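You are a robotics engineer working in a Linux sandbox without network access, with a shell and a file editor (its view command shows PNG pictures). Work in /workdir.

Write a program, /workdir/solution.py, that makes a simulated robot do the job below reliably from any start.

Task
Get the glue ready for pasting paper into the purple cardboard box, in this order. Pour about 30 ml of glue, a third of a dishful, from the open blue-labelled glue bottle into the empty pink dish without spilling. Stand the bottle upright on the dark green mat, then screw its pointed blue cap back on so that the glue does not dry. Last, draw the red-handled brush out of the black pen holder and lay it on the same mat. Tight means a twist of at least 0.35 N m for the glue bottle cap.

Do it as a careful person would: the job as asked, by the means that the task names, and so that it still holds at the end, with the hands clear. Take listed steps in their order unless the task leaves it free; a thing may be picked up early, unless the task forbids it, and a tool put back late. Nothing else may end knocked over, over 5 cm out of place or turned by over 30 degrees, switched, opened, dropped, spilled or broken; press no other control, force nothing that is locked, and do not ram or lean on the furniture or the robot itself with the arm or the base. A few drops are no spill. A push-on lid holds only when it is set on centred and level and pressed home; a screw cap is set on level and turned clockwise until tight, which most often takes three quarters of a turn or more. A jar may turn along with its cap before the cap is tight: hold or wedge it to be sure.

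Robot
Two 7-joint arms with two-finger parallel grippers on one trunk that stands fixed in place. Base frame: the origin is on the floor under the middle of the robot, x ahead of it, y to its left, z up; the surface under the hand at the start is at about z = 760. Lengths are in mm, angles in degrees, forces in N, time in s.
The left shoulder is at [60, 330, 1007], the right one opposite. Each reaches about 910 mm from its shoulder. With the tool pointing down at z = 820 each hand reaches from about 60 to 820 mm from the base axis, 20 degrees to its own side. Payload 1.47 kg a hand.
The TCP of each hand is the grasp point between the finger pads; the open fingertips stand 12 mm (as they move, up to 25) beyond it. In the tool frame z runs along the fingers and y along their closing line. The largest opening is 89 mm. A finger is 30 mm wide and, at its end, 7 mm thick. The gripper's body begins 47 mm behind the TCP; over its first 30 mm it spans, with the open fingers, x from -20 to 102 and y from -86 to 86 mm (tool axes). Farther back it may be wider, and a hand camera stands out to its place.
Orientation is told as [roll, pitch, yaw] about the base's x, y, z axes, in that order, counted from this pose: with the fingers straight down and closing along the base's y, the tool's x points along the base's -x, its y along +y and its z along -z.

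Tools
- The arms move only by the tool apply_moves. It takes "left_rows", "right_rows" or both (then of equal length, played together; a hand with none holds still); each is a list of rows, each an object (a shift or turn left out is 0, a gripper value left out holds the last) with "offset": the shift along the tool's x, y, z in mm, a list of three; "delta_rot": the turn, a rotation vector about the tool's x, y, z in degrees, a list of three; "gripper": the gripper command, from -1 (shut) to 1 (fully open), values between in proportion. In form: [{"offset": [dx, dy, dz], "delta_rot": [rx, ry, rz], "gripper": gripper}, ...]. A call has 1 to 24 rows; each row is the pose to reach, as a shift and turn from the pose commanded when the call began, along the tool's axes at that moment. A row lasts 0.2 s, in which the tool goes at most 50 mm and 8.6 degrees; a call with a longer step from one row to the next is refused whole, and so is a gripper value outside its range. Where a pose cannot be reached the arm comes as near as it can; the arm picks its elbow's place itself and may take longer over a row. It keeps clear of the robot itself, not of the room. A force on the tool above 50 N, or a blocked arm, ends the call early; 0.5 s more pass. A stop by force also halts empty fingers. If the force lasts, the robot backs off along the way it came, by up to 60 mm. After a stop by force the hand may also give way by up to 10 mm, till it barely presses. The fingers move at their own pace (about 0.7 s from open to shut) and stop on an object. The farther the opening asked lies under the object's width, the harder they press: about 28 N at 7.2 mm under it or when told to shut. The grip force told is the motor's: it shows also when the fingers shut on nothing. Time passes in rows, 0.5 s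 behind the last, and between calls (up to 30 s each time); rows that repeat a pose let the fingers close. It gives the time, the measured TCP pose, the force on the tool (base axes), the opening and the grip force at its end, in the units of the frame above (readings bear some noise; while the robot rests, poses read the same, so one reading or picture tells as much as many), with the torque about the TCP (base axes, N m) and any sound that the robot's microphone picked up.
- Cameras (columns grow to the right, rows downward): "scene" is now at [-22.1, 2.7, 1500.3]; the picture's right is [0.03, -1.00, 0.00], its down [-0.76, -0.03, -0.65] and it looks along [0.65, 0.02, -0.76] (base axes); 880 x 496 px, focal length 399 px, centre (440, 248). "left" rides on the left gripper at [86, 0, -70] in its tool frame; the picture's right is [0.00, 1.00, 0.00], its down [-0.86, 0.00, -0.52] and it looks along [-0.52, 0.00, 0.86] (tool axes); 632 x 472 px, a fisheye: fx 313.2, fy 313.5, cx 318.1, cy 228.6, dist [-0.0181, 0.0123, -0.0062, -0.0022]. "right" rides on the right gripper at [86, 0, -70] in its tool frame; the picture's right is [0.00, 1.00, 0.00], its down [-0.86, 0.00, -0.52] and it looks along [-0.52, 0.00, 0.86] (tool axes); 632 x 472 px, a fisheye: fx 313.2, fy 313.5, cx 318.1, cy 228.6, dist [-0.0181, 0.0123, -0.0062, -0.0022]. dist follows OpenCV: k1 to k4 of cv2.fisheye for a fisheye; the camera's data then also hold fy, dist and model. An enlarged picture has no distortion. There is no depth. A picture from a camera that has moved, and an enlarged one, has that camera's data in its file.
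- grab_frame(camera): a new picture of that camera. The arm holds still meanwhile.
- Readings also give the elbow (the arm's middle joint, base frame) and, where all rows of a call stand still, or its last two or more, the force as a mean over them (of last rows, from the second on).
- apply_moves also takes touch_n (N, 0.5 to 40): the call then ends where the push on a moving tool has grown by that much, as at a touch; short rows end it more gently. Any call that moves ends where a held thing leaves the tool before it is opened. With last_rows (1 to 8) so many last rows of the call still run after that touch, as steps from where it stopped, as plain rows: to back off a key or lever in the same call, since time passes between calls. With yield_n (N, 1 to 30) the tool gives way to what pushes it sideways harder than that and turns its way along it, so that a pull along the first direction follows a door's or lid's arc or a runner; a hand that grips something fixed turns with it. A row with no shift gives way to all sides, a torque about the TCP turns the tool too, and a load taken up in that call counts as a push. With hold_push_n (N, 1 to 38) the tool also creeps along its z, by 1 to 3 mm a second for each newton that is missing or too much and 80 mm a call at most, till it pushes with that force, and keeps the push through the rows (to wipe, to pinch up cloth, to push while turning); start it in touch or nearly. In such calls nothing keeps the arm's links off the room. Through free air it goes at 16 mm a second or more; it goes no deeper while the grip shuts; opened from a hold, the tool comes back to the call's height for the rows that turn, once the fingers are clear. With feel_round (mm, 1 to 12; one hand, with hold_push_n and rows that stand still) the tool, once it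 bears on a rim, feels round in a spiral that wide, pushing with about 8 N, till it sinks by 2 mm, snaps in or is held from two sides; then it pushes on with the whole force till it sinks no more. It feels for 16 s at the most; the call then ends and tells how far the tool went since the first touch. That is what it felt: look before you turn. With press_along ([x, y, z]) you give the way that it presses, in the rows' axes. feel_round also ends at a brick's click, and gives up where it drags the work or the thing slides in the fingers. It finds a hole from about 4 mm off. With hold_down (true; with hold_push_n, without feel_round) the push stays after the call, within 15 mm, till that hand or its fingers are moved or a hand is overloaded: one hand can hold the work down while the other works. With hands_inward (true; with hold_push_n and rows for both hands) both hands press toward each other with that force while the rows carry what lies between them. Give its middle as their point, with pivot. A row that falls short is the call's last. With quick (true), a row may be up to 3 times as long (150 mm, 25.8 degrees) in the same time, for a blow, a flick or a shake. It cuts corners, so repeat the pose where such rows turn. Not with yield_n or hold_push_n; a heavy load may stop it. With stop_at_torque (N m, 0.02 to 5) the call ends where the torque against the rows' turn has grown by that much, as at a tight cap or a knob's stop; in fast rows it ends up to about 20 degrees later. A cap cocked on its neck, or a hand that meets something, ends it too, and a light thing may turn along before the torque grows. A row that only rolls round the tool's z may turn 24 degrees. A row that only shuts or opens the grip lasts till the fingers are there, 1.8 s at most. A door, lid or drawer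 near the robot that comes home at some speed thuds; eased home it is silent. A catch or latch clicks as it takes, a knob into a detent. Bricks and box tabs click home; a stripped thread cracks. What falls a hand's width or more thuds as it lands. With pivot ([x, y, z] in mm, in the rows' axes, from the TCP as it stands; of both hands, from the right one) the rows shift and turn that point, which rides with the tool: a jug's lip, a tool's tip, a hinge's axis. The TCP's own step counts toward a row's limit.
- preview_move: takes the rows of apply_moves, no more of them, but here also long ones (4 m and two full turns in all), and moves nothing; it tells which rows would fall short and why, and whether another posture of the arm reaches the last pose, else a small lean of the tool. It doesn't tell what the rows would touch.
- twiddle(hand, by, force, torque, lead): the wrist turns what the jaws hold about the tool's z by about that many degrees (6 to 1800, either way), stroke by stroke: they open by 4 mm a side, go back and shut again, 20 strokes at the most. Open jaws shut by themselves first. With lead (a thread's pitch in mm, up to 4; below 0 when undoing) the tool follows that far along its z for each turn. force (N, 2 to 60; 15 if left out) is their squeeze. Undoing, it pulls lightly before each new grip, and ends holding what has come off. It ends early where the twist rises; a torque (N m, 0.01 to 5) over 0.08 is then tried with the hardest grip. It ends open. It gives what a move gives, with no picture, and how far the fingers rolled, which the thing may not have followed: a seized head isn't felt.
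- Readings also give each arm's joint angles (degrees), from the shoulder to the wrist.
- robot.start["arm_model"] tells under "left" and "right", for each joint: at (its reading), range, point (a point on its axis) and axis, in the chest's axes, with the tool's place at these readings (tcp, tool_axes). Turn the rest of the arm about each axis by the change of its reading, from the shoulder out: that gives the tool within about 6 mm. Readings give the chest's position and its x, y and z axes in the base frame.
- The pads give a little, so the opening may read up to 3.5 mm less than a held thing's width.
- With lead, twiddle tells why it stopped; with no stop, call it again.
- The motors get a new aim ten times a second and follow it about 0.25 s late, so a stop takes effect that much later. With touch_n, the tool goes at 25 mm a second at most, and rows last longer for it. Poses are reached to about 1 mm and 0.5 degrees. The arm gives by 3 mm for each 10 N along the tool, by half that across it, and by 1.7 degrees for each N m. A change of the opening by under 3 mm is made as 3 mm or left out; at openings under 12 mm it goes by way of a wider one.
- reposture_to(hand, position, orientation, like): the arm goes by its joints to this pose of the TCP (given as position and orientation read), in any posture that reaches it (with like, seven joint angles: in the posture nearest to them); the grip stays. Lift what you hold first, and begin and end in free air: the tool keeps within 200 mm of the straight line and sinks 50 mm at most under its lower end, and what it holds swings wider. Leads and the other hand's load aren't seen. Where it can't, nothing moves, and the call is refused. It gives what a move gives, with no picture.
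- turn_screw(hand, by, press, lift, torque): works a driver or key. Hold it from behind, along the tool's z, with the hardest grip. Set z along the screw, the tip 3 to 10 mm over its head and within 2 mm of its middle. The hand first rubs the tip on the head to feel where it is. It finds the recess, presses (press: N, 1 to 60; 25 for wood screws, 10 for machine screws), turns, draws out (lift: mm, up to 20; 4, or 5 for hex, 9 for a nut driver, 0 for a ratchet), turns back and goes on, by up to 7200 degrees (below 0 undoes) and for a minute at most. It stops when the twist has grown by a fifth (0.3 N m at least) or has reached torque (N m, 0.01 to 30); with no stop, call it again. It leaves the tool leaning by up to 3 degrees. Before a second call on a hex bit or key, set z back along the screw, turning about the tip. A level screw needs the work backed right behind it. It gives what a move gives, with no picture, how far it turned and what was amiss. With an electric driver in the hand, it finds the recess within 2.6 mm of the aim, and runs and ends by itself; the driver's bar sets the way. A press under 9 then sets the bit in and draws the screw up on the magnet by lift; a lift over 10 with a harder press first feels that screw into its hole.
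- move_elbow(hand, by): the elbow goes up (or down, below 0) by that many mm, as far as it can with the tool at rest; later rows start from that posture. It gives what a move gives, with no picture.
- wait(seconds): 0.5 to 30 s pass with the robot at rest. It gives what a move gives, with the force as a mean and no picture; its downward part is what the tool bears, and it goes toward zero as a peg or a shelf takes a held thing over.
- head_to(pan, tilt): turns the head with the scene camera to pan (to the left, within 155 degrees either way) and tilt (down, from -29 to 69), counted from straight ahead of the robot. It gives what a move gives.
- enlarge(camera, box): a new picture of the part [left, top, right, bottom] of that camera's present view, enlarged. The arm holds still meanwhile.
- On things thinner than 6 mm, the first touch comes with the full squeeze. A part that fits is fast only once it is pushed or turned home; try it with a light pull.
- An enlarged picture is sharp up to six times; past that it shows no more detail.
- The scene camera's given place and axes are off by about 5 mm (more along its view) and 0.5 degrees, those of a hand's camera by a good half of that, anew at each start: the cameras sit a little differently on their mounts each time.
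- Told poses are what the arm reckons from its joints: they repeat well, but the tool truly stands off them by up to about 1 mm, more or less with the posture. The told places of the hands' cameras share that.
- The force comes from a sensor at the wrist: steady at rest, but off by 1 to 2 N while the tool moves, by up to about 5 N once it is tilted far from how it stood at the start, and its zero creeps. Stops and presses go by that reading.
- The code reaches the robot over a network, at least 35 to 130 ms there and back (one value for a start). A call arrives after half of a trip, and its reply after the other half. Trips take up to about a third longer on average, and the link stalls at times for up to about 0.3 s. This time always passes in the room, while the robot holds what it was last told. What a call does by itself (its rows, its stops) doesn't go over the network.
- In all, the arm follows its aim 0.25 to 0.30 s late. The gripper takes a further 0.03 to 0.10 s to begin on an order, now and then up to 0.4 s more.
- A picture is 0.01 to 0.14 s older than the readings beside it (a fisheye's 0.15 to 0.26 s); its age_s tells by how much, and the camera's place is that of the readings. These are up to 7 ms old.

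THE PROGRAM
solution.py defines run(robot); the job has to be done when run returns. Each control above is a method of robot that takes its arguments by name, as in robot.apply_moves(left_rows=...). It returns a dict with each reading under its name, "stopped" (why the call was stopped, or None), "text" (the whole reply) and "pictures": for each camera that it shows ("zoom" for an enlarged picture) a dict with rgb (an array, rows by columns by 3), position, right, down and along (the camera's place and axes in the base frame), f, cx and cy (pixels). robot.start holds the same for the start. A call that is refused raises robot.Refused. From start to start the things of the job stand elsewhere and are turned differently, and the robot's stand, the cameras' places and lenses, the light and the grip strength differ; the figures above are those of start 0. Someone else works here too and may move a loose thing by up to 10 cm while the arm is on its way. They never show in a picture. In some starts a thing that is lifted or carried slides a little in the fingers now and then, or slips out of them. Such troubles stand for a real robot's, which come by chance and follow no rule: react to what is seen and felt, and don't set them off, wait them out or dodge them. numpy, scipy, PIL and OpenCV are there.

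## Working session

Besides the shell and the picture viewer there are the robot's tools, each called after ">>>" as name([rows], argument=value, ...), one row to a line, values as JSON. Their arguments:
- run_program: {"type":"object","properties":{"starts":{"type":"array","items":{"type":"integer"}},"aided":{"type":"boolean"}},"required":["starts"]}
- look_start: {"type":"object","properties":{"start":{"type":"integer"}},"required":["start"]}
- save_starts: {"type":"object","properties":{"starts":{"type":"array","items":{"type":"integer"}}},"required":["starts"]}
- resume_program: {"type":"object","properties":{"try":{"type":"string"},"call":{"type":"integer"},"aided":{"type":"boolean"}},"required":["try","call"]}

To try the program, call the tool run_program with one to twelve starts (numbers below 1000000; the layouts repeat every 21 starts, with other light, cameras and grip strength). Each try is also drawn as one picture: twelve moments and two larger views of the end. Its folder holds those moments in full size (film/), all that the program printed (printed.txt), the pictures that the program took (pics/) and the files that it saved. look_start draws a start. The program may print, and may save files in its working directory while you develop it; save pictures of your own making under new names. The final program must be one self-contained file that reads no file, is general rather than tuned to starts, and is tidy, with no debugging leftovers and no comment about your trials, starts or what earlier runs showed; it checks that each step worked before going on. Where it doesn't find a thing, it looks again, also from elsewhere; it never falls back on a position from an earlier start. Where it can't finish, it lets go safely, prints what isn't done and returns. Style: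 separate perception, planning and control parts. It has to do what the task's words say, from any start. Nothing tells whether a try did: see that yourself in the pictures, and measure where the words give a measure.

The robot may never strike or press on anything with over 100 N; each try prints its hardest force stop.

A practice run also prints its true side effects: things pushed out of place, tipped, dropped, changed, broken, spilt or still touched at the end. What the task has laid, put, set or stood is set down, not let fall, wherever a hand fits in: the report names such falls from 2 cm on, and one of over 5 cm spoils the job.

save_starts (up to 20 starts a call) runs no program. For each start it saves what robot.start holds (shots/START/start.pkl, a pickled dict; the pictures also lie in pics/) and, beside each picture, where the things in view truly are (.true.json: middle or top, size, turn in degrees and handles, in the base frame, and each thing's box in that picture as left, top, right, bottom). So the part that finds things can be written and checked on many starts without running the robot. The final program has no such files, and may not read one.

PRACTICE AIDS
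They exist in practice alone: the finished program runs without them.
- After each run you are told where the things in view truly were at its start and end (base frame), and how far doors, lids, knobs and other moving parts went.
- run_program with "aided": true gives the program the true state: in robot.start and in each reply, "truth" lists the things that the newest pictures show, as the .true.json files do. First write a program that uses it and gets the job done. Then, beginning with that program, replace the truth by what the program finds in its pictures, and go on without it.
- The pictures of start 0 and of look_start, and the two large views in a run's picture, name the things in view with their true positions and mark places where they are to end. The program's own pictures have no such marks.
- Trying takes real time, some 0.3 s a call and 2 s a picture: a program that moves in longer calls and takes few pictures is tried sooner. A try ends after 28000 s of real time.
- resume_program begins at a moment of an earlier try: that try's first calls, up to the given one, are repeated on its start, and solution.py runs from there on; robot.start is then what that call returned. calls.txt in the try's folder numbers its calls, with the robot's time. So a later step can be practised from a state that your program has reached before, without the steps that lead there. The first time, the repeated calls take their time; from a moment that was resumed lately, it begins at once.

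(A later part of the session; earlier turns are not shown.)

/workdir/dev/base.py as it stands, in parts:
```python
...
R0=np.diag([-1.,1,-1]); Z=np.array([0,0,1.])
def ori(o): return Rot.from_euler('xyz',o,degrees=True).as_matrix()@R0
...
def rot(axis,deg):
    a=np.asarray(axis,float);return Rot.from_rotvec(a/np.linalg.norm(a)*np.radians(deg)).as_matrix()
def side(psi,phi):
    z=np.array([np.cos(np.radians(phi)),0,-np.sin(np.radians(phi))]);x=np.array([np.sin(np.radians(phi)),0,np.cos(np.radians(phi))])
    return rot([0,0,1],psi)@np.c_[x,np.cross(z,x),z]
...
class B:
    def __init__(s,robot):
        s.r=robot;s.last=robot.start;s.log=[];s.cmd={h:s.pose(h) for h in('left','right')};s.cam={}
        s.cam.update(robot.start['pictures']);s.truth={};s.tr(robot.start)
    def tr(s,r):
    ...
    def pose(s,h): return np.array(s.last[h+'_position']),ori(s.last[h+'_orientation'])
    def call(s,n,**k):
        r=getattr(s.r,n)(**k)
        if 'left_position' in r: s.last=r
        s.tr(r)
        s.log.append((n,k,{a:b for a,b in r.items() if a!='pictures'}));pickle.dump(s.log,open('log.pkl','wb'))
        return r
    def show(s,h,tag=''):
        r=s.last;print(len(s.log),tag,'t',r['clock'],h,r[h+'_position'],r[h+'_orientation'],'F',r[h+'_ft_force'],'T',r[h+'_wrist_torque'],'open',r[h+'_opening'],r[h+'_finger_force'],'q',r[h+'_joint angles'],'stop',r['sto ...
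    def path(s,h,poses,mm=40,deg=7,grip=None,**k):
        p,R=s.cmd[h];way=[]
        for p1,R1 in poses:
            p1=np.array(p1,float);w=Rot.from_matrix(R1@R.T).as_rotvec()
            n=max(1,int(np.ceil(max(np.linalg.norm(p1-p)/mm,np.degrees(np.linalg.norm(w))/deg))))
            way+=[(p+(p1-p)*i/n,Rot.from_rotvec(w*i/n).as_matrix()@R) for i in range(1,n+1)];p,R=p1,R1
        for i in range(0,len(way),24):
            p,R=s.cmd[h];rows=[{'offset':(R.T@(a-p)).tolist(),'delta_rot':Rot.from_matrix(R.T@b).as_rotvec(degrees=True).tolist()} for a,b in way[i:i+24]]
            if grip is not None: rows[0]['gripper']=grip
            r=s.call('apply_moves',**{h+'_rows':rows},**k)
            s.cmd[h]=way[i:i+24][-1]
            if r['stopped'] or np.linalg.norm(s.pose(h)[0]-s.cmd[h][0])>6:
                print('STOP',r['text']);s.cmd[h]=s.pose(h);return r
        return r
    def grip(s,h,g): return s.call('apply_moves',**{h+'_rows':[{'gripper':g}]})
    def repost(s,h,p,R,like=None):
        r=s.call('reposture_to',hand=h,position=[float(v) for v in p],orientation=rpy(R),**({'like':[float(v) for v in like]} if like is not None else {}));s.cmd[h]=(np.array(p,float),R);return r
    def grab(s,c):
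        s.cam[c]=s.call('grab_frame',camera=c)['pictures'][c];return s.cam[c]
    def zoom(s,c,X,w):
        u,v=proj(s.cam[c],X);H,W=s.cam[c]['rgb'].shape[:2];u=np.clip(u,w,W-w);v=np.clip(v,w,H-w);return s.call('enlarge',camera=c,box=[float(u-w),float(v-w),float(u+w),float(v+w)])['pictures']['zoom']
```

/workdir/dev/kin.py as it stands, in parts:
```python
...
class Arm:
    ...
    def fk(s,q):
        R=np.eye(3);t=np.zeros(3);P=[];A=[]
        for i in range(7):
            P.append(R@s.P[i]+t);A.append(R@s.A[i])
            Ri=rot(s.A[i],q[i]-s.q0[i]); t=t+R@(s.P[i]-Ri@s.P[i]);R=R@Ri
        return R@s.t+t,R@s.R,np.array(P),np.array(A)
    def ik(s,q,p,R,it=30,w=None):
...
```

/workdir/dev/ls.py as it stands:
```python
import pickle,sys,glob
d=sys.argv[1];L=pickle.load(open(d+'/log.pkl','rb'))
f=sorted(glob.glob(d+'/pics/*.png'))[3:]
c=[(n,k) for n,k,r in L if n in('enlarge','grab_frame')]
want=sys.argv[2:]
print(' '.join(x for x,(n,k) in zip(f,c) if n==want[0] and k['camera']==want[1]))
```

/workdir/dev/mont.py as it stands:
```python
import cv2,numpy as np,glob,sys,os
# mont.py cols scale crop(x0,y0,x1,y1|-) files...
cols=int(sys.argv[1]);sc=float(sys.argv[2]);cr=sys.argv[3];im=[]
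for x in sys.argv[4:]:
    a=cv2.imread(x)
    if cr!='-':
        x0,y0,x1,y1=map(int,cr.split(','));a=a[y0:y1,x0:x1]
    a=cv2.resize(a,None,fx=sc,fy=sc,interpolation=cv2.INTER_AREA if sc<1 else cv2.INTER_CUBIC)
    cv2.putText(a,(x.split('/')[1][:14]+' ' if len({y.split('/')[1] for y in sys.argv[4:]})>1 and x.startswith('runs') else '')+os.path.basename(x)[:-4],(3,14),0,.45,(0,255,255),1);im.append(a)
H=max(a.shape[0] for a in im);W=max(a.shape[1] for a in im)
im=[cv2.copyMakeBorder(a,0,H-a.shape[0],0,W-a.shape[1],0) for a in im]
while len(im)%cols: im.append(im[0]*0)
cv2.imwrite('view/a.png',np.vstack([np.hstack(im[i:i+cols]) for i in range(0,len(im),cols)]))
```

View /workdir/view/a.png

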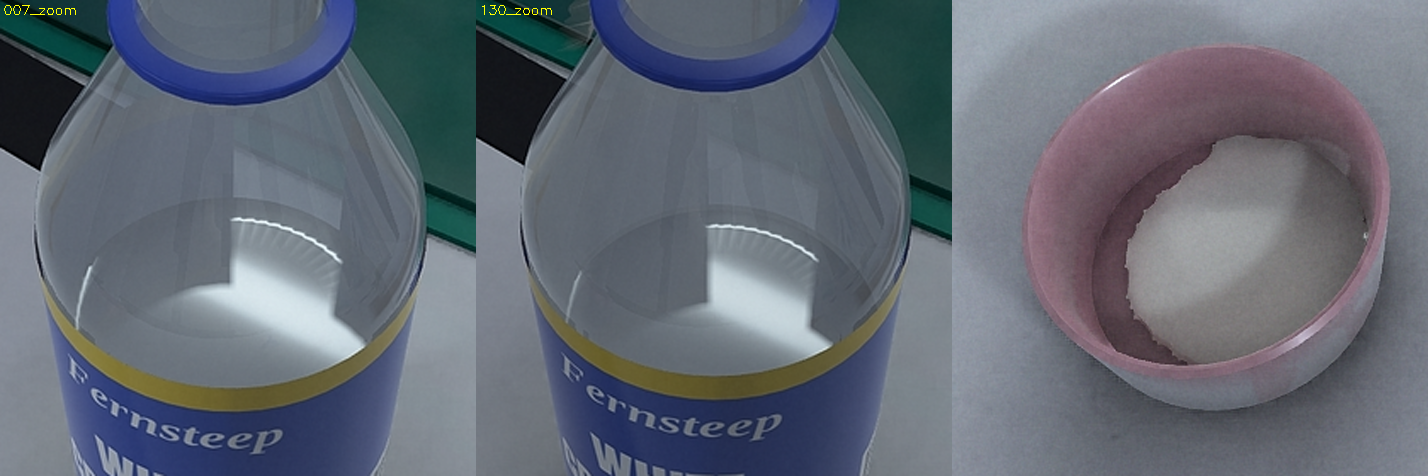

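```bash
cd /workdir
sed -n '68,72p' runs/008_start0/calls.txt; cat > dev/e3.py <<'E'
def run(robot):
    b=B(robot)
    bot=np.array([530,39,834.]);dish=np.array([304,167,777.])
    R=side(30,25);g=np.array([bot[0],bot[1],760+68])-3*R[:,2]
    lip_t=R.T@(np.array([bot[0],bot[1],908])-g)
    psi=60;d=np.array([np.cos(np.radians(psi+45)),np.sin(np.radians(psi+45)),0]);ax=np.cross(Z,d)
    def pp(t,h=840):
        Rb=rot(ax,t);Rt=Rb@side(psi,25);m=np.array([dish[0],dish[1],h])-Rb@d*11
        return m-Rt@lip_t,Rt
    b.cmd['right']=pp(86)
    b.grab('left');b.grab('right')
    def neck():
        b.zoom('left',dish,55)
        b.call('enlarge',camera='right',box=[200,90,420,310]);print(b.last['clock'])
    for t in (88,89,90,91,92,93):
        b.path('right',[pp(t)],mm=15,deg=2);b.call('wait',seconds=1.5);neck()
    for i in range(3): b.call('wait',seconds=2);neck()
    for t in (88,84,80):
        b.path('right',[pp(t)],mm=15,deg=2);b.call('wait',seconds=1.5);neck()
E
cat dev/base.py dev/e3.py > solution.py; sed -i "s/s.cam.update(robot.start\['pictures'\])/s.cam.update(robot.start.get('pictures',{}))/" solution.py dev/base.py
```

```text
68 143.1 s enlarge
69 143.2 s grab_frame
70 143.2 s enlarge
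71 144.1 s apply_moves
72 146.7 s wait
```

>>> resume_program(try="008_start0", call=53)

```text
start 0: the program ran to its end; ended at 105 s after 47 calls; force stops 0; side effects: glue bottle tipped; glue bottle is still touched; picture: runs/009_start0/film.png
truly, at the start (base frame, mm): glue bottle middle [530.0, 39.0, 834.0], turned -81.0 degrees; mixing dish middle [304.0, 167.0, 777.0], turned -107.0 degrees; craft mat middle [779.0, 186.0, 764.0], turned -90.0 degrees; glue brush middle [816.0, -207.0, 851.0], turned 0.0 degrees; alcohol bottle cap middle [510.0, -290.0, 863.0], turned -100.0 degrees; glue bottle cap middle [380.0, -130.0, 781.0], turned -90.0 degrees; bow middle [489.0, -112.0, 765.0], turned -95.0 degrees; alcohol bottle middle [510.0, -290.0, 814.0], turned -100.0 degrees; stirring stick middle [490.0, 260.0, 761.0], turned -93.0 degrees; lime paint cap middle [604.0, -177.0, 806.0], turned 140.0 degrees; white paint cap middle [632.0, -179.0, 824.0], turned 130.0 degrees; pen middle [559.0, -214.0, 763.0], turned 164.0 degrees; burnisher middle [555.0, 253.0, 764.0], turned -86.0 degrees; paint bottle middle [604.0, -177.0, 784.0], turned 140.0 degrees; paint bottle middle [632.0, -179.0, 793.0], turned 130.0 degrees; foam strip middle [614.0, 237.0, 761.0], turned 84.0 degrees
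truly, at the end (base frame, mm): glue bottle middle [323.0, 94.0, 838.0], turned -6.0 degrees; mixing dish middle [304.0, 167.0, 777.0], turned -107.0 degrees; craft mat middle [779.0, 186.0, 764.0], turned -90.0 degrees; glue brush middle [816.0, -207.0, 851.0], turned 0.0 degrees; glue bottle cap middle [380.0, -130.0, 781.0], turned -90.0 degrees; stirring stick middle [490.0, 260.0, 761.0], turned -93.0 degrees; bow middle [489.0, -112.0, 765.0], turned -95.0 degrees; burnisher middle [555.0, 253.0, 764.0], turned -86.0 degrees; foam strip middle [614.0, 237.0, 761.0], turned 84.0 degrees; cardboard offcut middle [649.0, -109.0, 761.0], turned -90.0 degrees; lime paint cap middle [604.0, -177.0, 806.0], turned 140.0 degrees; paint bottle middle [604.0, -177.0, 784.0], turned 140.0 degrees; straightedge middle [696.0, -39.0, 761.0], turned 174.0 degrees; rolled paper middle [672.0, -110.0, 781.0], its own corners [[756.0, -68.0, 793.0], [755.0, -123.0, 790.0], [595.0, -163.0, 787.0], [601.0, -124.0, 801.0]], 26% lying open; white paint cap middle [632.0, -179.0, 824.0], turned 130.0 degrees; paint bottle middle [632.0, -179.0, 793.0], turned 130.0 degrees
71.4
74.5
77.6
80.6
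83.7
86.8
89.5
92.3
95.0
98.5
101.8
105.3
```

```bash
cd /workdir; ls runs/009_start0/pics/*zoom.png | wc -l; F=$(ls runs/009_start0/pics/*zoom.png | tail -24); A=$(echo $F | tr ' ' '\n' | awk 'NR%2==1'); Bb=$(echo $F | tr ' ' '\n' | awk 'NR%2==0'); python3 dev/mont.py 6 0.36 - $(echo "$A" | head -6) $(echo "$Bb" | head -6) $(echo "$A" | tail -6) $(echo "$Bb" | tail -6)
```

```text
24
```

View /workdir/view/a.png

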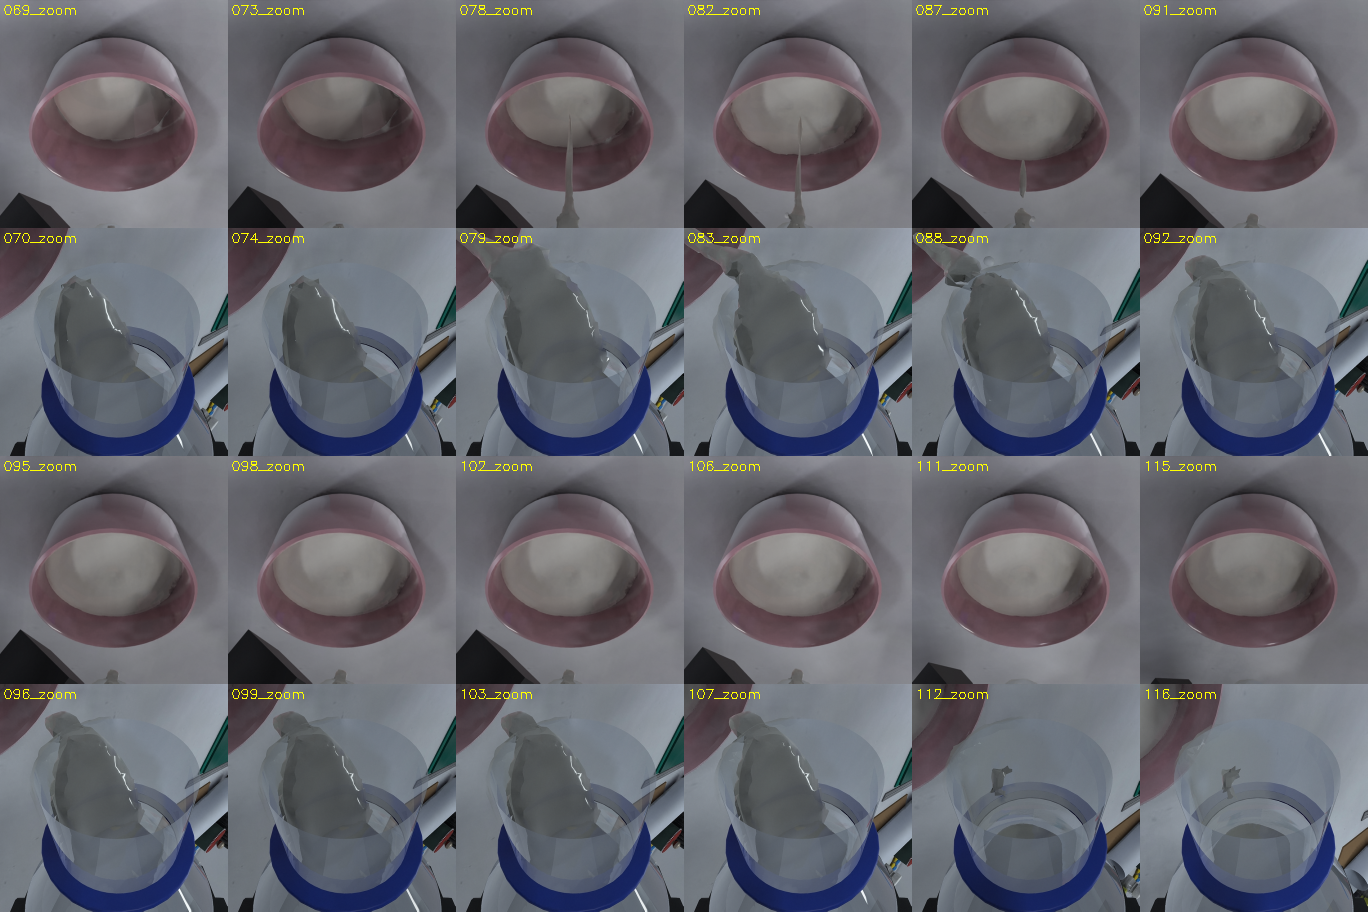

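```bash
cd /workdir
cat > dev/e4.py <<'E'
def down(az,tilt): return rot(Z,az)@rot([0,1,0],-tilt)@R0
def run(robot):
    b=B(robot)
    bot=np.array([682,62,765.]);cap=np.array([380,-130,760.])
    b.grip('right',1);p,R=b.cmd['right'];fw=R[:,2]*[1,1,0];fw/=np.linalg.norm(fw)
    b.path('right',[(p-90*fw,R),(p-110*fw+150*Z,R)])
    b.repost('right',[300,-480,1120],R0,[52,-63,-38,120,-36,113,-163]);b.show('right')
    RC=down(-55,12)
    b.repost('left',cap+160*Z,RC,[20,20,0,110,0,80,-170]);b.show('left');b.grab('left');b.zoom('left',cap+10*Z,55)
    b.path('left',[(cap+70*Z,RC)],grip=0.1);b.grab('left');b.zoom('left',cap+15*Z,70)
    # feel the table with the fingers at cap width
    b.path('left',[(cap+[-50,0,70],RC),(cap+[-50,0,40],RC)],grip=-0.37);b.show('left')
    b.path('left',[(cap+[-50,0,15],RC)],mm=2,touch_n=2);b.show('left','table')
    zt=b.pose('left')[0][2]
    b.path('left',[(cap+[-50,0,70],RC),(cap+70*Z,RC)],grip=0.1)
    g=np.array([cap[0],cap[1],zt+2])-RC[:,2]*[1,1,0]*18
    b.path('left',[(g+30*Z,RC),(g,RC)],mm=15);b.grip('left',-1);b.show('left');b.grab('left');b.zoom('left',cap+15*Z,80)
    off=RC.T@(cap-g)
    b.path('left',[(g+200*Z,RC)]);b.show('left');b.grab('left');b.zoom('left',cap+215*Z,80)
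    RS=down(-25,12);top=bot+148*Z
    b.path('left',[([420,250,1020],RS)]);b.show('left')
    RH=down(35,55);h=bot+65*Z-5*RH[:,2];fw=rot(Z,35)[:,0]
    b.repost('right',h-90*fw+120*Z,RH,[40,10,0,140,0,30,-170]);b.show('right')
    b.path('right',[(h-90*fw,RH)]);b.show('right');b.grab('right')
    b.path('right',[(h,RH)],mm=15);b.grip('right',-1);b.show('right');b.grab('right')
    b.path('left',[(top+40*Z-RS@off,RS)]);b.show('left');b.grab('left');b.zoom('left',top,80)
    b.path('left',[(top+8*Z-RS@off,RS)],mm=10);b.show('left');b.grab('left');b.zoom('left',top,80);b.grab('scene');b.zoom('scene',top,60)
    print('off',off,zt)
E
cat dev/base.py dev/e4.py > solution.py
```

```text
(no output)
```

>>> resume_program(try="005_start0", call=65)

```text
start 0: the program ran to its end; ended at 135 s after 34 calls; force stops 0; side effects: glue bottle is still touched; glue bottle/cap is still touched; picture: runs/010_start0/film.png
truly, at the start (base frame, mm): glue bottle middle [530.0, 39.0, 834.0], turned -81.0 degrees; mixing dish middle [304.0, 167.0, 777.0], turned -107.0 degrees; craft mat middle [779.0, 186.0, 764.0], turned -90.0 degrees; glue brush middle [816.0, -207.0, 851.0], turned 0.0 degrees; alcohol bottle cap middle [510.0, -290.0, 863.0], turned -100.0 degrees; glue bottle cap middle [380.0, -130.0, 781.0], turned -90.0 degrees; bow middle [489.0, -112.0, 765.0], turned -95.0 degrees; alcohol bottle middle [510.0, -290.0, 814.0], turned -100.0 degrees; stirring stick middle [490.0, 260.0, 761.0], turned -93.0 degrees; lime paint cap middle [604.0, -177.0, 806.0], turned 140.0 degrees; white paint cap middle [632.0, -179.0, 824.0], turned 130.0 degrees; pen middle [559.0, -214.0, 763.0], turned 164.0 degrees; burnisher middle [555.0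, 253.0, 764.0], turned -86.0 degrees; paint bottle middle [604.0, -177.0, 784.0], turned 140.0 degrees; paint bottle middle [632.0, -179.0, 793.0], turned 130.0 degrees; foam strip middle [614.0, 237.0, 761.0], turned 84.0 degrees
truly, at the end (base frame, mm): glue bottle middle [682.0, 62.0, 839.0], turned -77.0 degrees; mixing dish middle [304.0, 167.0, 777.0], turned -107.0 degrees; craft mat middle [779.0, 186.0, 764.0], turned -90.0 degrees; glue brush middle [816.0, -207.0, 851.0], turned 0.0 degrees; glue bottle cap middle [681.0, 61.0, 943.0], turned -54.0 degrees; straightedge middle [696.0, -39.0, 761.0], turned 174.0 degrees; rolled paper middle [672.0, -110.0, 781.0], its own corners [[756.0, -68.0, 793.0], [755.0, -123.0, 790.0], [595.0, -163.0, 787.0], [601.0, -124.0, 801.0]], 26% lying open; cardboard offcut middle [649.0, -109.0, 761.0], turned -90.0 degrees; desk pad middle [807.0, 187.0, 768.0], turned -90.0 degrees; foam strip middle [614.0, 237.0, 761.0], turned 84.0 degrees; glitter lid middle [871.0, -80.0, 829.0], turned -90.0 degrees; trinket box middle [871.0, -75.0, 797.0], turned -90.0 degrees; burnisher middle [555.0, 253.0, 764.0], turned -86.0 degrees; paint bottle middle [604.0, -177.0, 784.0], turned 140.0 degrees; red lid middle [737.0, -194.0, 826.0], turned -90.0 degrees; lining paper middle [824.0, 270.0, 770.0], its own corners [[750.0, 327.0, 770.0], [753.0, 209.0, 771.0], [899.0, 212.0, 770.0], [896.0, 330.0, 770.0]], 100% lying open
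4.5, -26.0, 23.1, -156.3]
left_elbow: [184.1, 220.8, 1254.9]
right_position: [299.8, -479.9, 1119.5]
right_orientation: [-0.1, 0.1, 0.1]
right_ft_force: [-0.7, -0.1, -0.5]
right_wrist_torque: [0.02, -0.11, -0.01]
right_opening: 88.4
right_finger_force: 0.1
right_joint angles: [56.4, -66.2, -37.7, 119.3, -38.5, 115.9, -160.0]
right_elbow: [-52.1, -557.0, 1163.0]
left joints allow a turn about the tool's z of: [40.0, -360.0]
chest position: [-0.1, 0.1, 1007.0]
chest axes: [[1.0, 0.0, 0.0], [0.0, 1.0, 0.0], [0.0, 0.0, 1.0]]
head pan, tilt: [0.0, 55.1]
stopped in row 8 (left hand): the force on the tool changed by as much as was asked; the commanded pose now lies on the row's line, as far along as the tool got
11 table t 111.8 left [330.3, -129.6, 787.7] [-0.1, -12.1, -55.1] F [0.0, 0.3, 0.6] T [-0.03, 0.02, 0.0] open 28.1 0.1 q [33.8, 24.2, 24.9, 124.5, -26.0, 23.1, -156.3] stop stopped in row 8 (left hand): the force on the tool changed by as much as was asked; the commanded pose now lies on the row's line, as far along as the tool got []
14  t 115.7 left [377.7, -126.4, 789.7] [0.2, -11.8, -54.7] F [0.2, 0.2, 0.2] T [-0.03, 0.04, -0.02] open 27.7 27.9 q [29.6, 27.6, 25.4, 119.0, -25.7, 25.9, -161.2] stop None []
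17  t 117.6 left [377.5, -127.4, 989.8] [0.2, -11.9, -54.7] F [0.0, 0.3, 0.2] T [-0.04, 0.02, -0.01] open 27.7 28.1 q [20.1, 8.9, 37.3, 107.9, -7.5, 53.3, -174.3] stop None []
20  t 121.7 left [419.0, 248.7, 1020.8] [-0.1, -11.9, -25.0] F [-0.2, 0.2, 0.1] T [-0.03, -0.01, 0.0] open 27.1 27.6 q [-102.7, 52.8, 131.9, 136.8, -40.9, 74.5, -157.7] stop None []
21  t 125.2 right [604.9, 7.7, 952.4] [0.1, -55.1, 34.8] F [0.0, -1.8, -1.0] T [0.22, -0.1, 0.19] open 88.4 0.1 q [44.2, 19.4, -22.0, 125.0, -36.7, -23.0, -146.1] stop None []
22  t 126.5 right [605.3, 8.7, 833.2] [0.2, -55.2, 34.8] F [-0.4, -2.4, -0.8] T [0.25, -0.13, 0.2] open 88.4 0.0 q [49.9, 39.7, -26.9, 123.6, -23.2, -40.1, -151.2] stop None []
25  t 130.3 right [678.4, 59.6, 832.8] [0.1, -55.1, 34.8] F [-0.1, -2.5, -1.2] T [0.3, -0.14, 0.23] open 51.2 27.5 q [41.4, 48.6, -19.4, 100.9, -29.9, -28.0, -144.8] stop None []
27  t 132.8 left [678.3, 61.5, 984.2] [-0.1, -11.9, -25.1] F [0.3, 0.0, 0.3] T [-0.03, 0.05, 0.0] open 27.1 27.8 q [-13.8, 46.6, 61.9, 71.9, -44.1, 72.3, -160.5] stop None []
30  t 134.4 left [678.1, 62.6, 951.9] [-0.1, -11.9, -25.0] F [0.0, 0.3, 0.4] T [-0.04, 0.01, -0.01] open 27.1 28.6 q [-15.0, 47.7, 60.9, 76.1, -45.3, 68.0, -159.2] stop None []
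off [ 2.5 -0.  29.8] 787.7
```

```bash
cd /workdir; ls runs/010_start0/pics/*.png | sed 's/.*pics.//' | tr '\n' ' '; F=($(ls runs/010_start0/pics/*.png | tail -16)); python3 dev/mont.py 4 0.55 0,0,640,632 ${F[1]} ${F[4]} ${F[5]} ${F[8]} ${F[9]} ${F[11]} ${F[13]} ${F[14]}
```

```text
088_left.png 089_zoom.png 091_left.png 092_zoom.png 100_left.png 101_zoom.png 103_left.png 104_zoom.png 109_right.png 112_right.png 115_left.png 116_zoom.png 118_left.png 119_zoom.png 120_scene.png 121_zoom.png 
```

View /workdir/view/a.png

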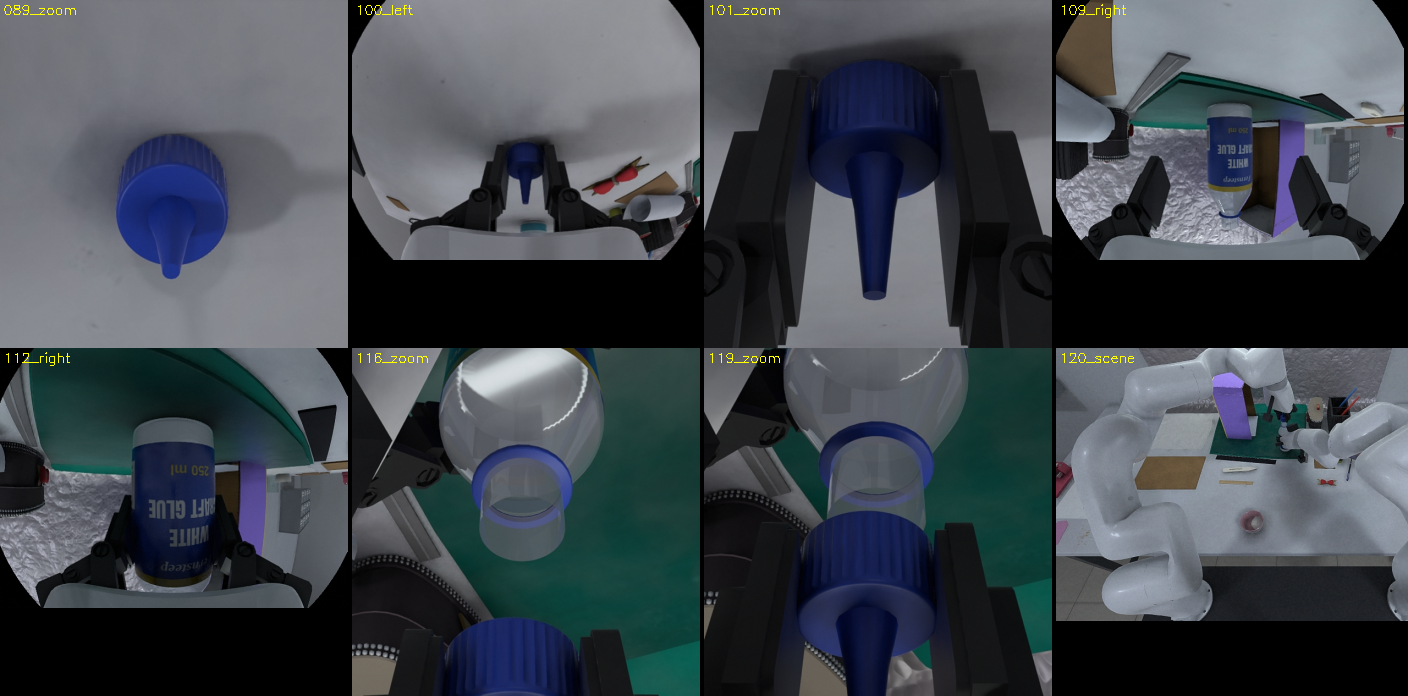

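```bash
cd /workdir
tail -1 runs/010_start0/calls.txt; cat > dev/e5.py <<'E'
def down(az,tilt): return rot(Z,az)@rot([0,1,0],-tilt)@R0
def run(robot):
    b=B(robot)
    off=np.array([2.5,0,29.8]);RS=down(-25,12)
    top=np.array([682.5,62.5,913.])
    b.path('left',[(top+5*Z-RS@off,RS)],mm=5)
    R1=down(25,12)
    def arc(c,a0,a1,dz=0,step=6):
        n=int(np.ceil(abs(a1-a0)/step));return [(c+Z*dz*i/n-down(a0+(a1-a0)*i/n,12)@off,down(a0+(a1-a0)*i/n,12)) for i in range(1,n+1)]
    b.path('left',arc(top+5*Z,-25,25));b.show('left')
    r=b.path('left',[(top-22*Z-R1@off,R1)],mm=1.2,touch_n=3);b.show('left');b.show('right')
    def c(): p,R=b.pose('left');return p+R@off
    print('cap foot',c());b.grab('left');b.zoom('left',top,80)
    for k in range(14):
        cc=c();cc[:2]=top[:2]
        r=b.path('left',arc(cc,25,-35,-0.5),stop_at_torque=0.42);b.show('left','turn');print('   foot',c(),b.last['right_ft_force'],b.last['right_wrist_torque'],[(t['centre'],t['yaw'],t['tilt']) for n,t in b.truth.items() if 'glue bottle' in n])
        if r['stopped']: break
        cc=c();cc[:2]=top[:2]
        b.grip('left',-0.17);b.path('left',arc(cc,-35,25));b.grip('left',-1);b.show('left','regrip');b.grab('left')
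    b.zoom('left',top,80)
    b.grip('left',0);b.path('left',[(b.cmd['left'][0]+50*Z,b.cmd['left'][1])]);b.grab('left');b.zoom('left',top,80)
    print(b.truth['glue bottle cap'],b.truth['glue bottle'])
E
sed -i "s/print('STOP',r\['text'\]);/print('STOP',r['stopped'],r['text'].split('head pan')[1].split('\\\\n')[1:]);/" dev/base.py; grep -n STOP dev/base.py; cat dev/base.py dev/e5.py > solution.py
```

```text
99 134.8 s enlarge
45:                print('STOP',r['stopped'],r['text'].split('head pan')[1].split('\n')[1:]);s.cmd[h]=s.pose(h);return r
```

>>> resume_program(try="010_start0", call=99, aided=true)

```text
start 0: the program ran to its end; ended at 178 s after 31 calls; force stops 0; side effects: glue bottle is still touched; picture: runs/011_start0/film.png
truly, at the start (base frame, mm): glue bottle middle [530.0, 39.0, 834.0], turned -81.0 degrees; mixing dish middle [304.0, 167.0, 777.0], turned -107.0 degrees; craft mat middle [779.0, 186.0, 764.0], turned -90.0 degrees; glue brush middle [816.0, -207.0, 851.0], turned 0.0 degrees; alcohol bottle cap middle [510.0, -290.0, 863.0], turned -100.0 degrees; glue bottle cap middle [380.0, -130.0, 781.0], turned -90.0 degrees; bow middle [489.0, -112.0, 765.0], turned -95.0 degrees; alcohol bottle middle [510.0, -290.0, 814.0], turned -100.0 degrees; stirring stick middle [490.0, 260.0, 761.0], turned -93.0 degrees; lime paint cap middle [604.0, -177.0, 806.0], turned 140.0 degrees; white paint cap middle [632.0, -179.0, 824.0], turned 130.0 degrees; pen middle [559.0, -214.0, 763.0], turned 164.0 degrees; burnisher middle [555.0, 253.0, 764.0], turned -86.0 degrees; paint bottle middle [604.0, -177.0, 784.0], turned 140.0 degrees; paint bottle middle [632.0, -179.0, 793.0], turned 130.0 degrees; foam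 strip middle [614.0, 237.0, 761.0], turned 84.0 degrees
truly, at the end (base frame, mm): glue bottle middle [683.0, 62.0, 839.0], turned -76.0 degrees; mixing dish middle [304.0, 167.0, 777.0], turned -107.0 degrees; craft mat middle [779.0, 186.0, 764.0], turned -90.0 degrees; glue brush middle [816.0, -207.0, 851.0], turned 0.0 degrees; glue bottle cap middle [683.0, 62.0, 921.0], turned 94.0 degrees; straightedge middle [696.0, -39.0, 761.0], turned 174.0 degrees; rolled paper middle [672.0, -110.0, 781.0], its own corners [[756.0, -68.0, 793.0], [755.0, -123.0, 790.0], [595.0, -163.0, 787.0], [601.0, -124.0, 801.0]], 26% lying open; cardboard offcut middle [649.0, -109.0, 761.0], turned -90.0 degrees; desk pad middle [807.0, 187.0, 768.0], turned -90.0 degrees; foam strip middle [614.0, 237.0, 761.0], turned 84.0 degrees; glitter lid middle [871.0, -80.0, 829.0], turned -90.0 degrees; trinket box middle [871.0, -75.0, 797.0], turned -90.0 degrees; white paint cap middle [632.0, -179.0, 824.0], turned 130.0 degrees; burnisher middle [555.0, 253.0, 764.0], turned -86.0 degrees; paint bottle middle [632.0, -179.0, 793.0], turned 130.0 degrees; paint bottle middle [604.0, -177.0, 784.0], turned 140.0 degrees
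1] open 27.7 27.8 q [-1.8, 45.6, 45.8, 70.9, -43.3, 71.6, -109.4] stop None []
11 turn t 154.3 left [679.9, 64.2, 930.8] [-0.1, -12.0, -35.0] F [0.1, -0.3, 0.4] T [0.01, -0.01, 0.01] open 27.7 27.7 q [-16.3, 49.4, 60.7, 77.7, -44.9, 65.2, -169.8] stop None []
   foot [682.9  62.  901.1] [-0.7, -1.6, -0.8] [0.22, -0.16, 0.15] [([682.0, 62.0, 839.0], -77.0, 0), ([682.0, 62.0, 922.0], -125.0, 0)]
14 regrip t 159.2 left [679.1, 60.6, 931.1] [-0.3, -12.0, 25.1] F [0.1, -0.1, 0.5] T [-0.03, 0.01, -0.01] open 27.1 27.9 q [-1.4, 45.1, 44.8, 71.2, -42.6, 71.0, -109.4] stop None []
16 turn t 161.9 left [679.7, 64.6, 930.4] [-0.2, -12.0, -34.9] F [-0.1, 0.0, 0.6] T [-0.01, -0.01, 0.0] open 27.1 28.4 q [-16.1, 49.0, 60.0, 77.9, -44.0, 64.7, -170.0] stop None []
   foot [682.7  62.4 900.7] [-0.5, -2.0, -0.7] [0.2, -0.12, 0.16] [([682.0, 62.0, 839.0], -77.0, 0), ([682.0, 62.0, 922.0], 175.0, 0)]
19 regrip t 166.5 left [679.6, 61.3, 930.5] [-0.2, -11.9, 25.3] F [0.4, -0.4, 0.6] T [-0.02, 0.02, -0.01] open 27.1 28.1 q [-1.8, 45.6, 45.8, 70.9, -43.4, 71.6, -109.0] stop None []
21 turn t 169.2 left [679.8, 64.2, 930.2] [-0.1, -12.1, -34.7] F [0.0, -0.6, 0.4] T [0.0, 0.01, 0.02] open 27.1 27.9 q [-16.4, 49.5, 60.9, 77.9, -45.2, 65.0, -169.3] stop None []
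   foot [682.9  62.  900.5] [-0.7, -1.4, -0.7] [0.2, -0.11, 0.2] [([682.0, 62.0, 839.0], -77.0, 0), ([682.0, 62.0, 921.0], 115.0, 0)]
24 regrip t 174.0 left [679.8, 60.8, 930.1] [-0.1, -11.9, 25.0] F [0.0, 0.1, 0.6] T [-0.02, 0.03, -0.02] open 27.7 28.0 q [-1.3, 45.4, 44.9, 70.9, -42.7, 71.3, -109.5] stop None []
STOP stopped in row 5 (left hand): the torque grew by the amount asked; the commanded pose is now the measured one ['stopped in row 5 (left hand): the torque grew by the amount asked; the commanded pose is now the measured one']
26 turn t 175.6 left [679.6, 61.6, 929.8] [-0.2, -12.0, 5.0] F [-0.3, 0.5, 1.1] T [-0.03, 0.06, -0.36] open 27.7 28.1 q [-6.7, 44.6, 49.2, 75.8, -43.0, 66.4, -128.9] stop stopped in row 5 (left hand): the torque grew by the amount asked; the commanded pose is now the measured one []
   foot [683.3  61.8 900.1] [0.4, -2.2, -1.1] [0.16, -0.15, 0.49] [([683.0, 62.0, 839.0], -75.0, 0), ([683.0, 62.0, 921.0], 95.0, 0)]
{'name': 'glue bottle cap', 'centre': [683.0, 62.0, 921.0], 'size': [28.0, 28.0, 42.0], 'yaw': 94.0, 'tilt': 0, 'foot_top_z': [900.0, 942.0]} {'name': 'glue bottle', 'centre': [683.0, 62.0, 839.0], 'size': [52.0, 52.0, 148.0], 'yaw': -76.0, 'tilt': 0, 'foot_top_z': [765.0, 913.0]}
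```

```bash
cd /workdir; head -10 runs/011_start0/printed.txt | cut -c1-220; F=($(ls runs/011_start0/pics/*zoom.png | tail -3)); python3 dev/mont.py 4 0.6 0,0,640,632 ${F[@]} runs/010_start0/pics/121_zoom.png
```

```text
2  t 139.9 left [678.2, 59.6, 948.4] [0.3, -12.0, 24.8] F [-0.4, 0.2, 0.2] T [-0.04, -0.02, -0.02] open 27.1 27.9 q [-1.4, 45.5, 47.1, 68.5, -43.8, 74.7, -109.8] stop None []
STOP stopped in row 17 (left hand): the force on the tool changed by as much as was asked; the commanded pose now lies on the row's line, as far along as the tool got ["stopped in row 17 (left hand): the force on the too
3  t 143.9 left [678.9, 60.4, 931.9] [0.2, -11.9, 24.9] F [0.2, 0.0, 0.9] T [0.06, 0.02, 0.0] open 27.1 28.0 q [-1.8, 46.1, 46.6, 70.2, -44.1, 72.6, -109.2] stop stopped in row 17 (left hand): the force on the tool chang
3  t 143.9 right [678.6, 59.3, 833.2] [-0.1, -55.1, 34.9] F [-0.4, -1.7, -0.9] T [0.17, -0.13, 0.18] open 51.2 28.0 q [41.8, 48.6, -20.0, 100.8, -30.4, -28.0, -144.0] stop stopped in row 17 (left hand): the force on the 
cap foot [682.2  62.1 902.2]
6 turn t 146.7 left [679.6, 65.2, 931.5] [-0.2, -12.2, -34.8] F [0.8, 0.0, 0.2] T [0.24, -0.03, 0.0] open 27.1 27.7 q [-16.5, 48.8, 60.2, 78.3, -44.2, 64.5, -169.7] stop None []
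   foot [682.7  62.9 901.8] [-0.8, -2.0, -0.5] [0.01, -0.15, 0.2] [([682.0, 62.0, 839.0], -77.0, 0), ([682.0, 63.0, 923.0], -66.0, 1)]
9 regrip t 151.6 left [679.4, 61.0, 931.3] [-0.2, -11.9, 25.0] F [-0.1, -0.1, 0.5] T [-0.01, 0.03, -0.01] open 27.7 27.8 q [-1.8, 45.6, 45.8, 70.9, -43.3, 71.6, -109.4] stop None []
11 turn t 154.3 left [679.9, 64.2, 930.8] [-0.1, -12.0, -35.0] F [0.1, -0.3, 0.4] T [0.01, -0.01, 0.01] open 27.7 27.7 q [-16.3, 49.4, 60.7, 77.7, -44.9, 65.2, -169.8] stop None []
   foot [682.9  62.  901.1] [-0.7, -1.6, -0.8] [0.22, -0.16, 0.15] [([682.0, 62.0, 839.0], -77.0, 0), ([682.0, 62.0, 922.0], -125.0, 0)]
```

View /workdir/view/a.png

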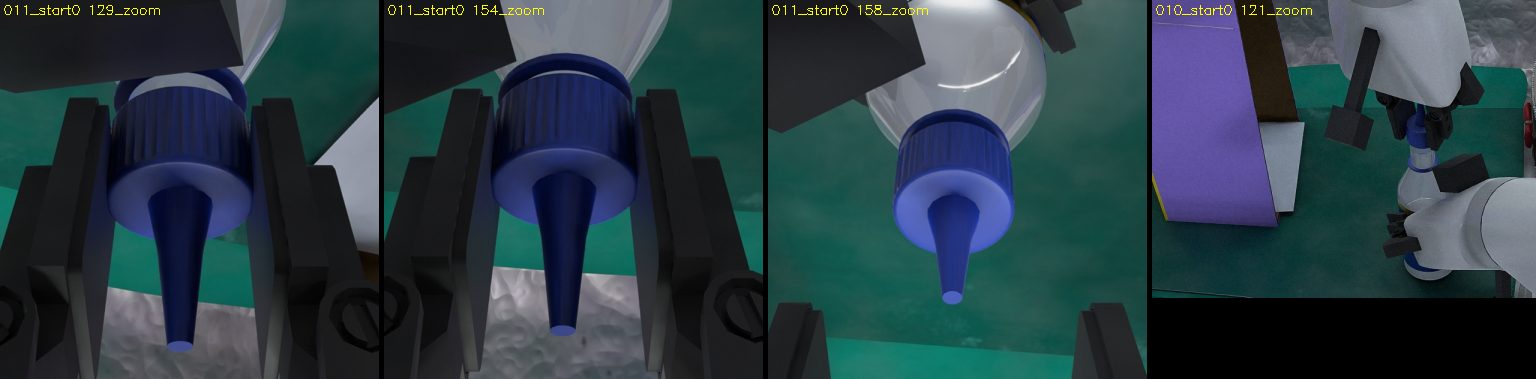

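```bash
cd /workdir
cat > /tmp/t.py <<'E'
import json,numpy as np,pickle,sys
sys.path.insert(0,'dev');from kin import ori
np.set_printoptions(precision=1,suppress=True)
def cam(f): return {k:np.array(v) for k,v in json.load(open(f)).items()}
def ray(p,u,v):
    d=p['along']+p['right']*(u-p['cx'])/p['f']+p['down']*(v-p['cy'])/p['f'];return p['position'],d/np.linalg.norm(d)
def tri(rs):
    A=sum(np.eye(3)-np.outer(d,d) for o,d in rs);b=sum((np.eye(3)-np.outer(d,d))@o for o,d in rs);X=np.linalg.solve(A,b)
    return X,[np.linalg.norm(np.cross(X-o,d)) for o,d in rs]
P='runs/011_start0/pics/'
X,e=tri([ray(cam(P+'129_zoom.json'),403,110),ray(cam(P+'154_zoom.json'),218,100),ray(cam(P+'158_zoom.json'),260,105)])
R=ori([-0.1,-55.1,34.9]);p=np.array([678.6,59.3,833.2]);print(X,e,R.T@(X-p))
c=cam('runs/010_start0/pics/121_zoom.json')
for u,v in((1434,172),(1476,155),(1490,172),(1440,192)):
    o,d=ray(c,(u-1152)/.6,v/.6)
    print([R.T@(o+d*t-p) for t in(860,880,900,920)])
E
python3 /tmp/t.py; python3 dev/mont.py 2 1.3 100,150,600,420 runs/010_start0/pics/121_zoom.png runs/005_start0/pics/027_zoom.png
```

```text
[645.2  52.3 922.1] [np.float64(0.32074706188094404), np.float64(0.7871754106291174), np.float64(0.6300661270036102)] [-54.9  13.3 -76.7]
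[array([ -53.3,   17.1, -101.6]), array([-50.2,   9.3, -83.5]), array([-47. ,   1.4, -65.4]), array([-43.8,  -6.4, -47.3])]
[array([ -54.4,  -17.5, -117.3]), array([-51.2, -26.1, -99.6]), array([-48.1, -34.7, -81.8]), array([-44.9, -43.4, -64. ])]
[array([ -37.7,  -22. , -122.7]), array([ -34.2,  -30.8, -105.1]), array([-30.6, -39.5, -87.5]), array([-27.1, -48.3, -69.8])]
[array([ -36.5,   19.1, -103.9]), array([-33. ,  11.4, -85.8]), array([-29.4,   3.6, -67.7]), array([-25.8,  -4.2, -49.7])]
```

View /workdir/runs/010_start0/pics/121_zoom.png

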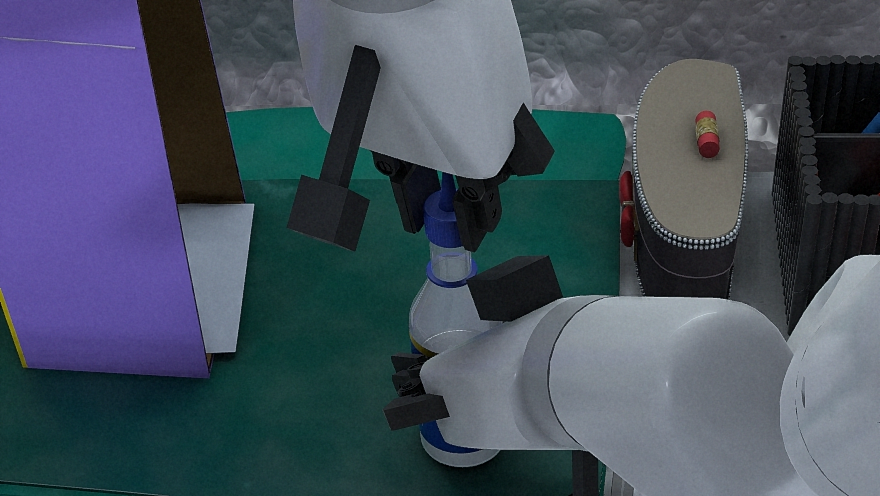

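```bash
cd /workdir
cat > dev/null.py <<'E'
import sys; sys.path.insert(0,'dev')
from kin import *
np.set_printoptions(precision=0,suppress=True,linewidth=200)
st=pickle.load(open('shots/0/start.pkl','rb'));A={h:Arm(st,h) for h in('left','right')}
for run in('005','007','008','010'):
    L=pickle.load(open(f'runs/{run}_start0/log.pkl','rb'));prev=None
    for n,k,r in L:
        if 'left_position' not in r: continue
        if n=='apply_moves' and prev and not r['stopped']:
            for h in A:
                if h+'_rows' in k and 'offset' in k[h+'_rows'][0]:
                    q0=np.array(prev[h+'_joint angles']);q=q0;p,R=A[h].fk(q)[:2]
                    for row in k[h+'_rows']: q,e=A[h].ik(q,p+R@row['offset'],R@Rot.from_rotvec(row['delta_rot'],degrees=True).as_matrix())
                    q1=np.array(r[h+'_joint angles'])
                    if np.abs(q1-q0).max()>22: print(run,h,len(k[h+'_rows']),q0,q1,'err',q1-q)
        prev=r
E
python3 dev/null.py
```

```text
005 right 3 [ 37.   8.  15. 156.  28. -51. -10.] [ 37.  37.  12. 149.  19. -73.  -6.] err [ 0.  0. -0. -0. -0.  0. -0.]
005 right 11 [ 37.  26.  11. 137.  22. -50. -12.] [ 65.   9.  13. 143.  65. -29. -66.] err [-1. -0.  1.  0. -0.  0.  0.]
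005 right 7 [ 65.   9.  13. 143.  65. -29. -66.] [  70.   28.   13.  124.   99.  -41. -110.] err [-1. -0.  1.  0. -0. -0. -0.]
005 right 9 [  70.   46.   17.   95.  114.  -72. -150.] [  70.   28.   13.  124.   99.  -41. -110.] err [ 1. -0. -1. -0.  1.  0. -1.]
005 right 18 [  70.   28.   13.  124.   99.  -41. -110.] [ 37.  26.  10. 137.  22. -50. -12.] err [-1.  0.  1. -0.  1. -0. -1.]
005 right 7 [ 37.  26.  10. 137.  22. -50. -12.] [ 29.  48.   7. 105.   9. -38. -11.] err [ 0.  0. -0. -0. -0. -0.  0.]
007 left 9 [  52.  -64.  -38.  120.  -36.  113. -163.] [  95.  -60.  -51.  150.  -43.   81. -168.] err [ 8. -7. -4. -1. -6.  6.  6.]
007 left 9 [  95.  -60.  -51.  150.  -43.   81. -168.] [  59.  -68.  -38.  119.  -39.  118. -158.] err [ 0.  0. -0. -0.  0.  0. -0.]
007 right 24 [ 36.  25.  11. 138.  21. -50. -11.] [-12.  45.  70. 140. -21.   5.  44.] err [ 0. -0. -0. -0.  1.  0. -0.]
007 right 24 [-11.  46.  69. 140. -20.   4.  43.] [ 42.  22.   6. 140.  21. -46.  -8.] err [ 1. -1. -1.  0.  1.  1. -0.]
007 left 9 [  59.  -68.  -38.  119.  -39.  118. -158.] [  95.  -59.  -50.  150.  -42.   81. -168.] err [-0.  1.  0.  0.  0. -0. -0.]
007 left 4 [  95.  -59.  -50.  150.  -42.   81. -168.] [  73. -101.  -54.  170.  -56.  107. -175.] err [-1.  0. -0.  0. -0. -1. -0.]
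008 left 11 [  52.  -63.  -38.  120.  -36.  113. -163.] [  91. -102.  -49.  160.  -54.  115. -176.] err [-1.  0.  0. -0.  0. -0. -1.]
008 right 24 [ 36.  26.  10. 138.  21. -50. -11.] [  70.   42.   16.  101.  114.  -63. -141.] err [-2.  0.  2.  0. -1. -1.  1.]
008 right 24 [  72.   44.   15.   96.  116.  -67. -147.] [ 44.  22.   7. 142.  23. -47. -15.] err [-0.  0.  0. -0. -0. -0. -0.]
010 right 7 [ 29.  52.   7. 103.   8. -40. -10.] [ 27.  15.   9. 134.  12. -35.  -9.] err [-0.  0. -0.  0. -0. -1.  0.]
010 left 5 [  30.   28.   25.  119.  -26.   26. -161.] [  20.    9.   37.  108.   -8.   53. -174.] err [-1.  0.  1. -0. -0.  0.  0.]
010 left 10 [  20.    9.   37.  108.   -8.   53. -174.] [-103.   53.  132.  137.  -41.   74. -158.] err [-152.   90.  163.   -3.  -21.   12.   17.]
010 right 7 [  50.   40.  -27.  124.  -23.  -40. -151.] [  41.   48.  -19.  101.  -30.  -28. -145.] err [ 0. -0. -0.  0. -0. -0.  0.]
010 left 9 [-103.   53.  132.  137.  -41.   74. -158.] [ -14.   47.   62.   72.  -44.   72. -160.] err [-1.  1.  2. -1. -2.  1.  1.]
```

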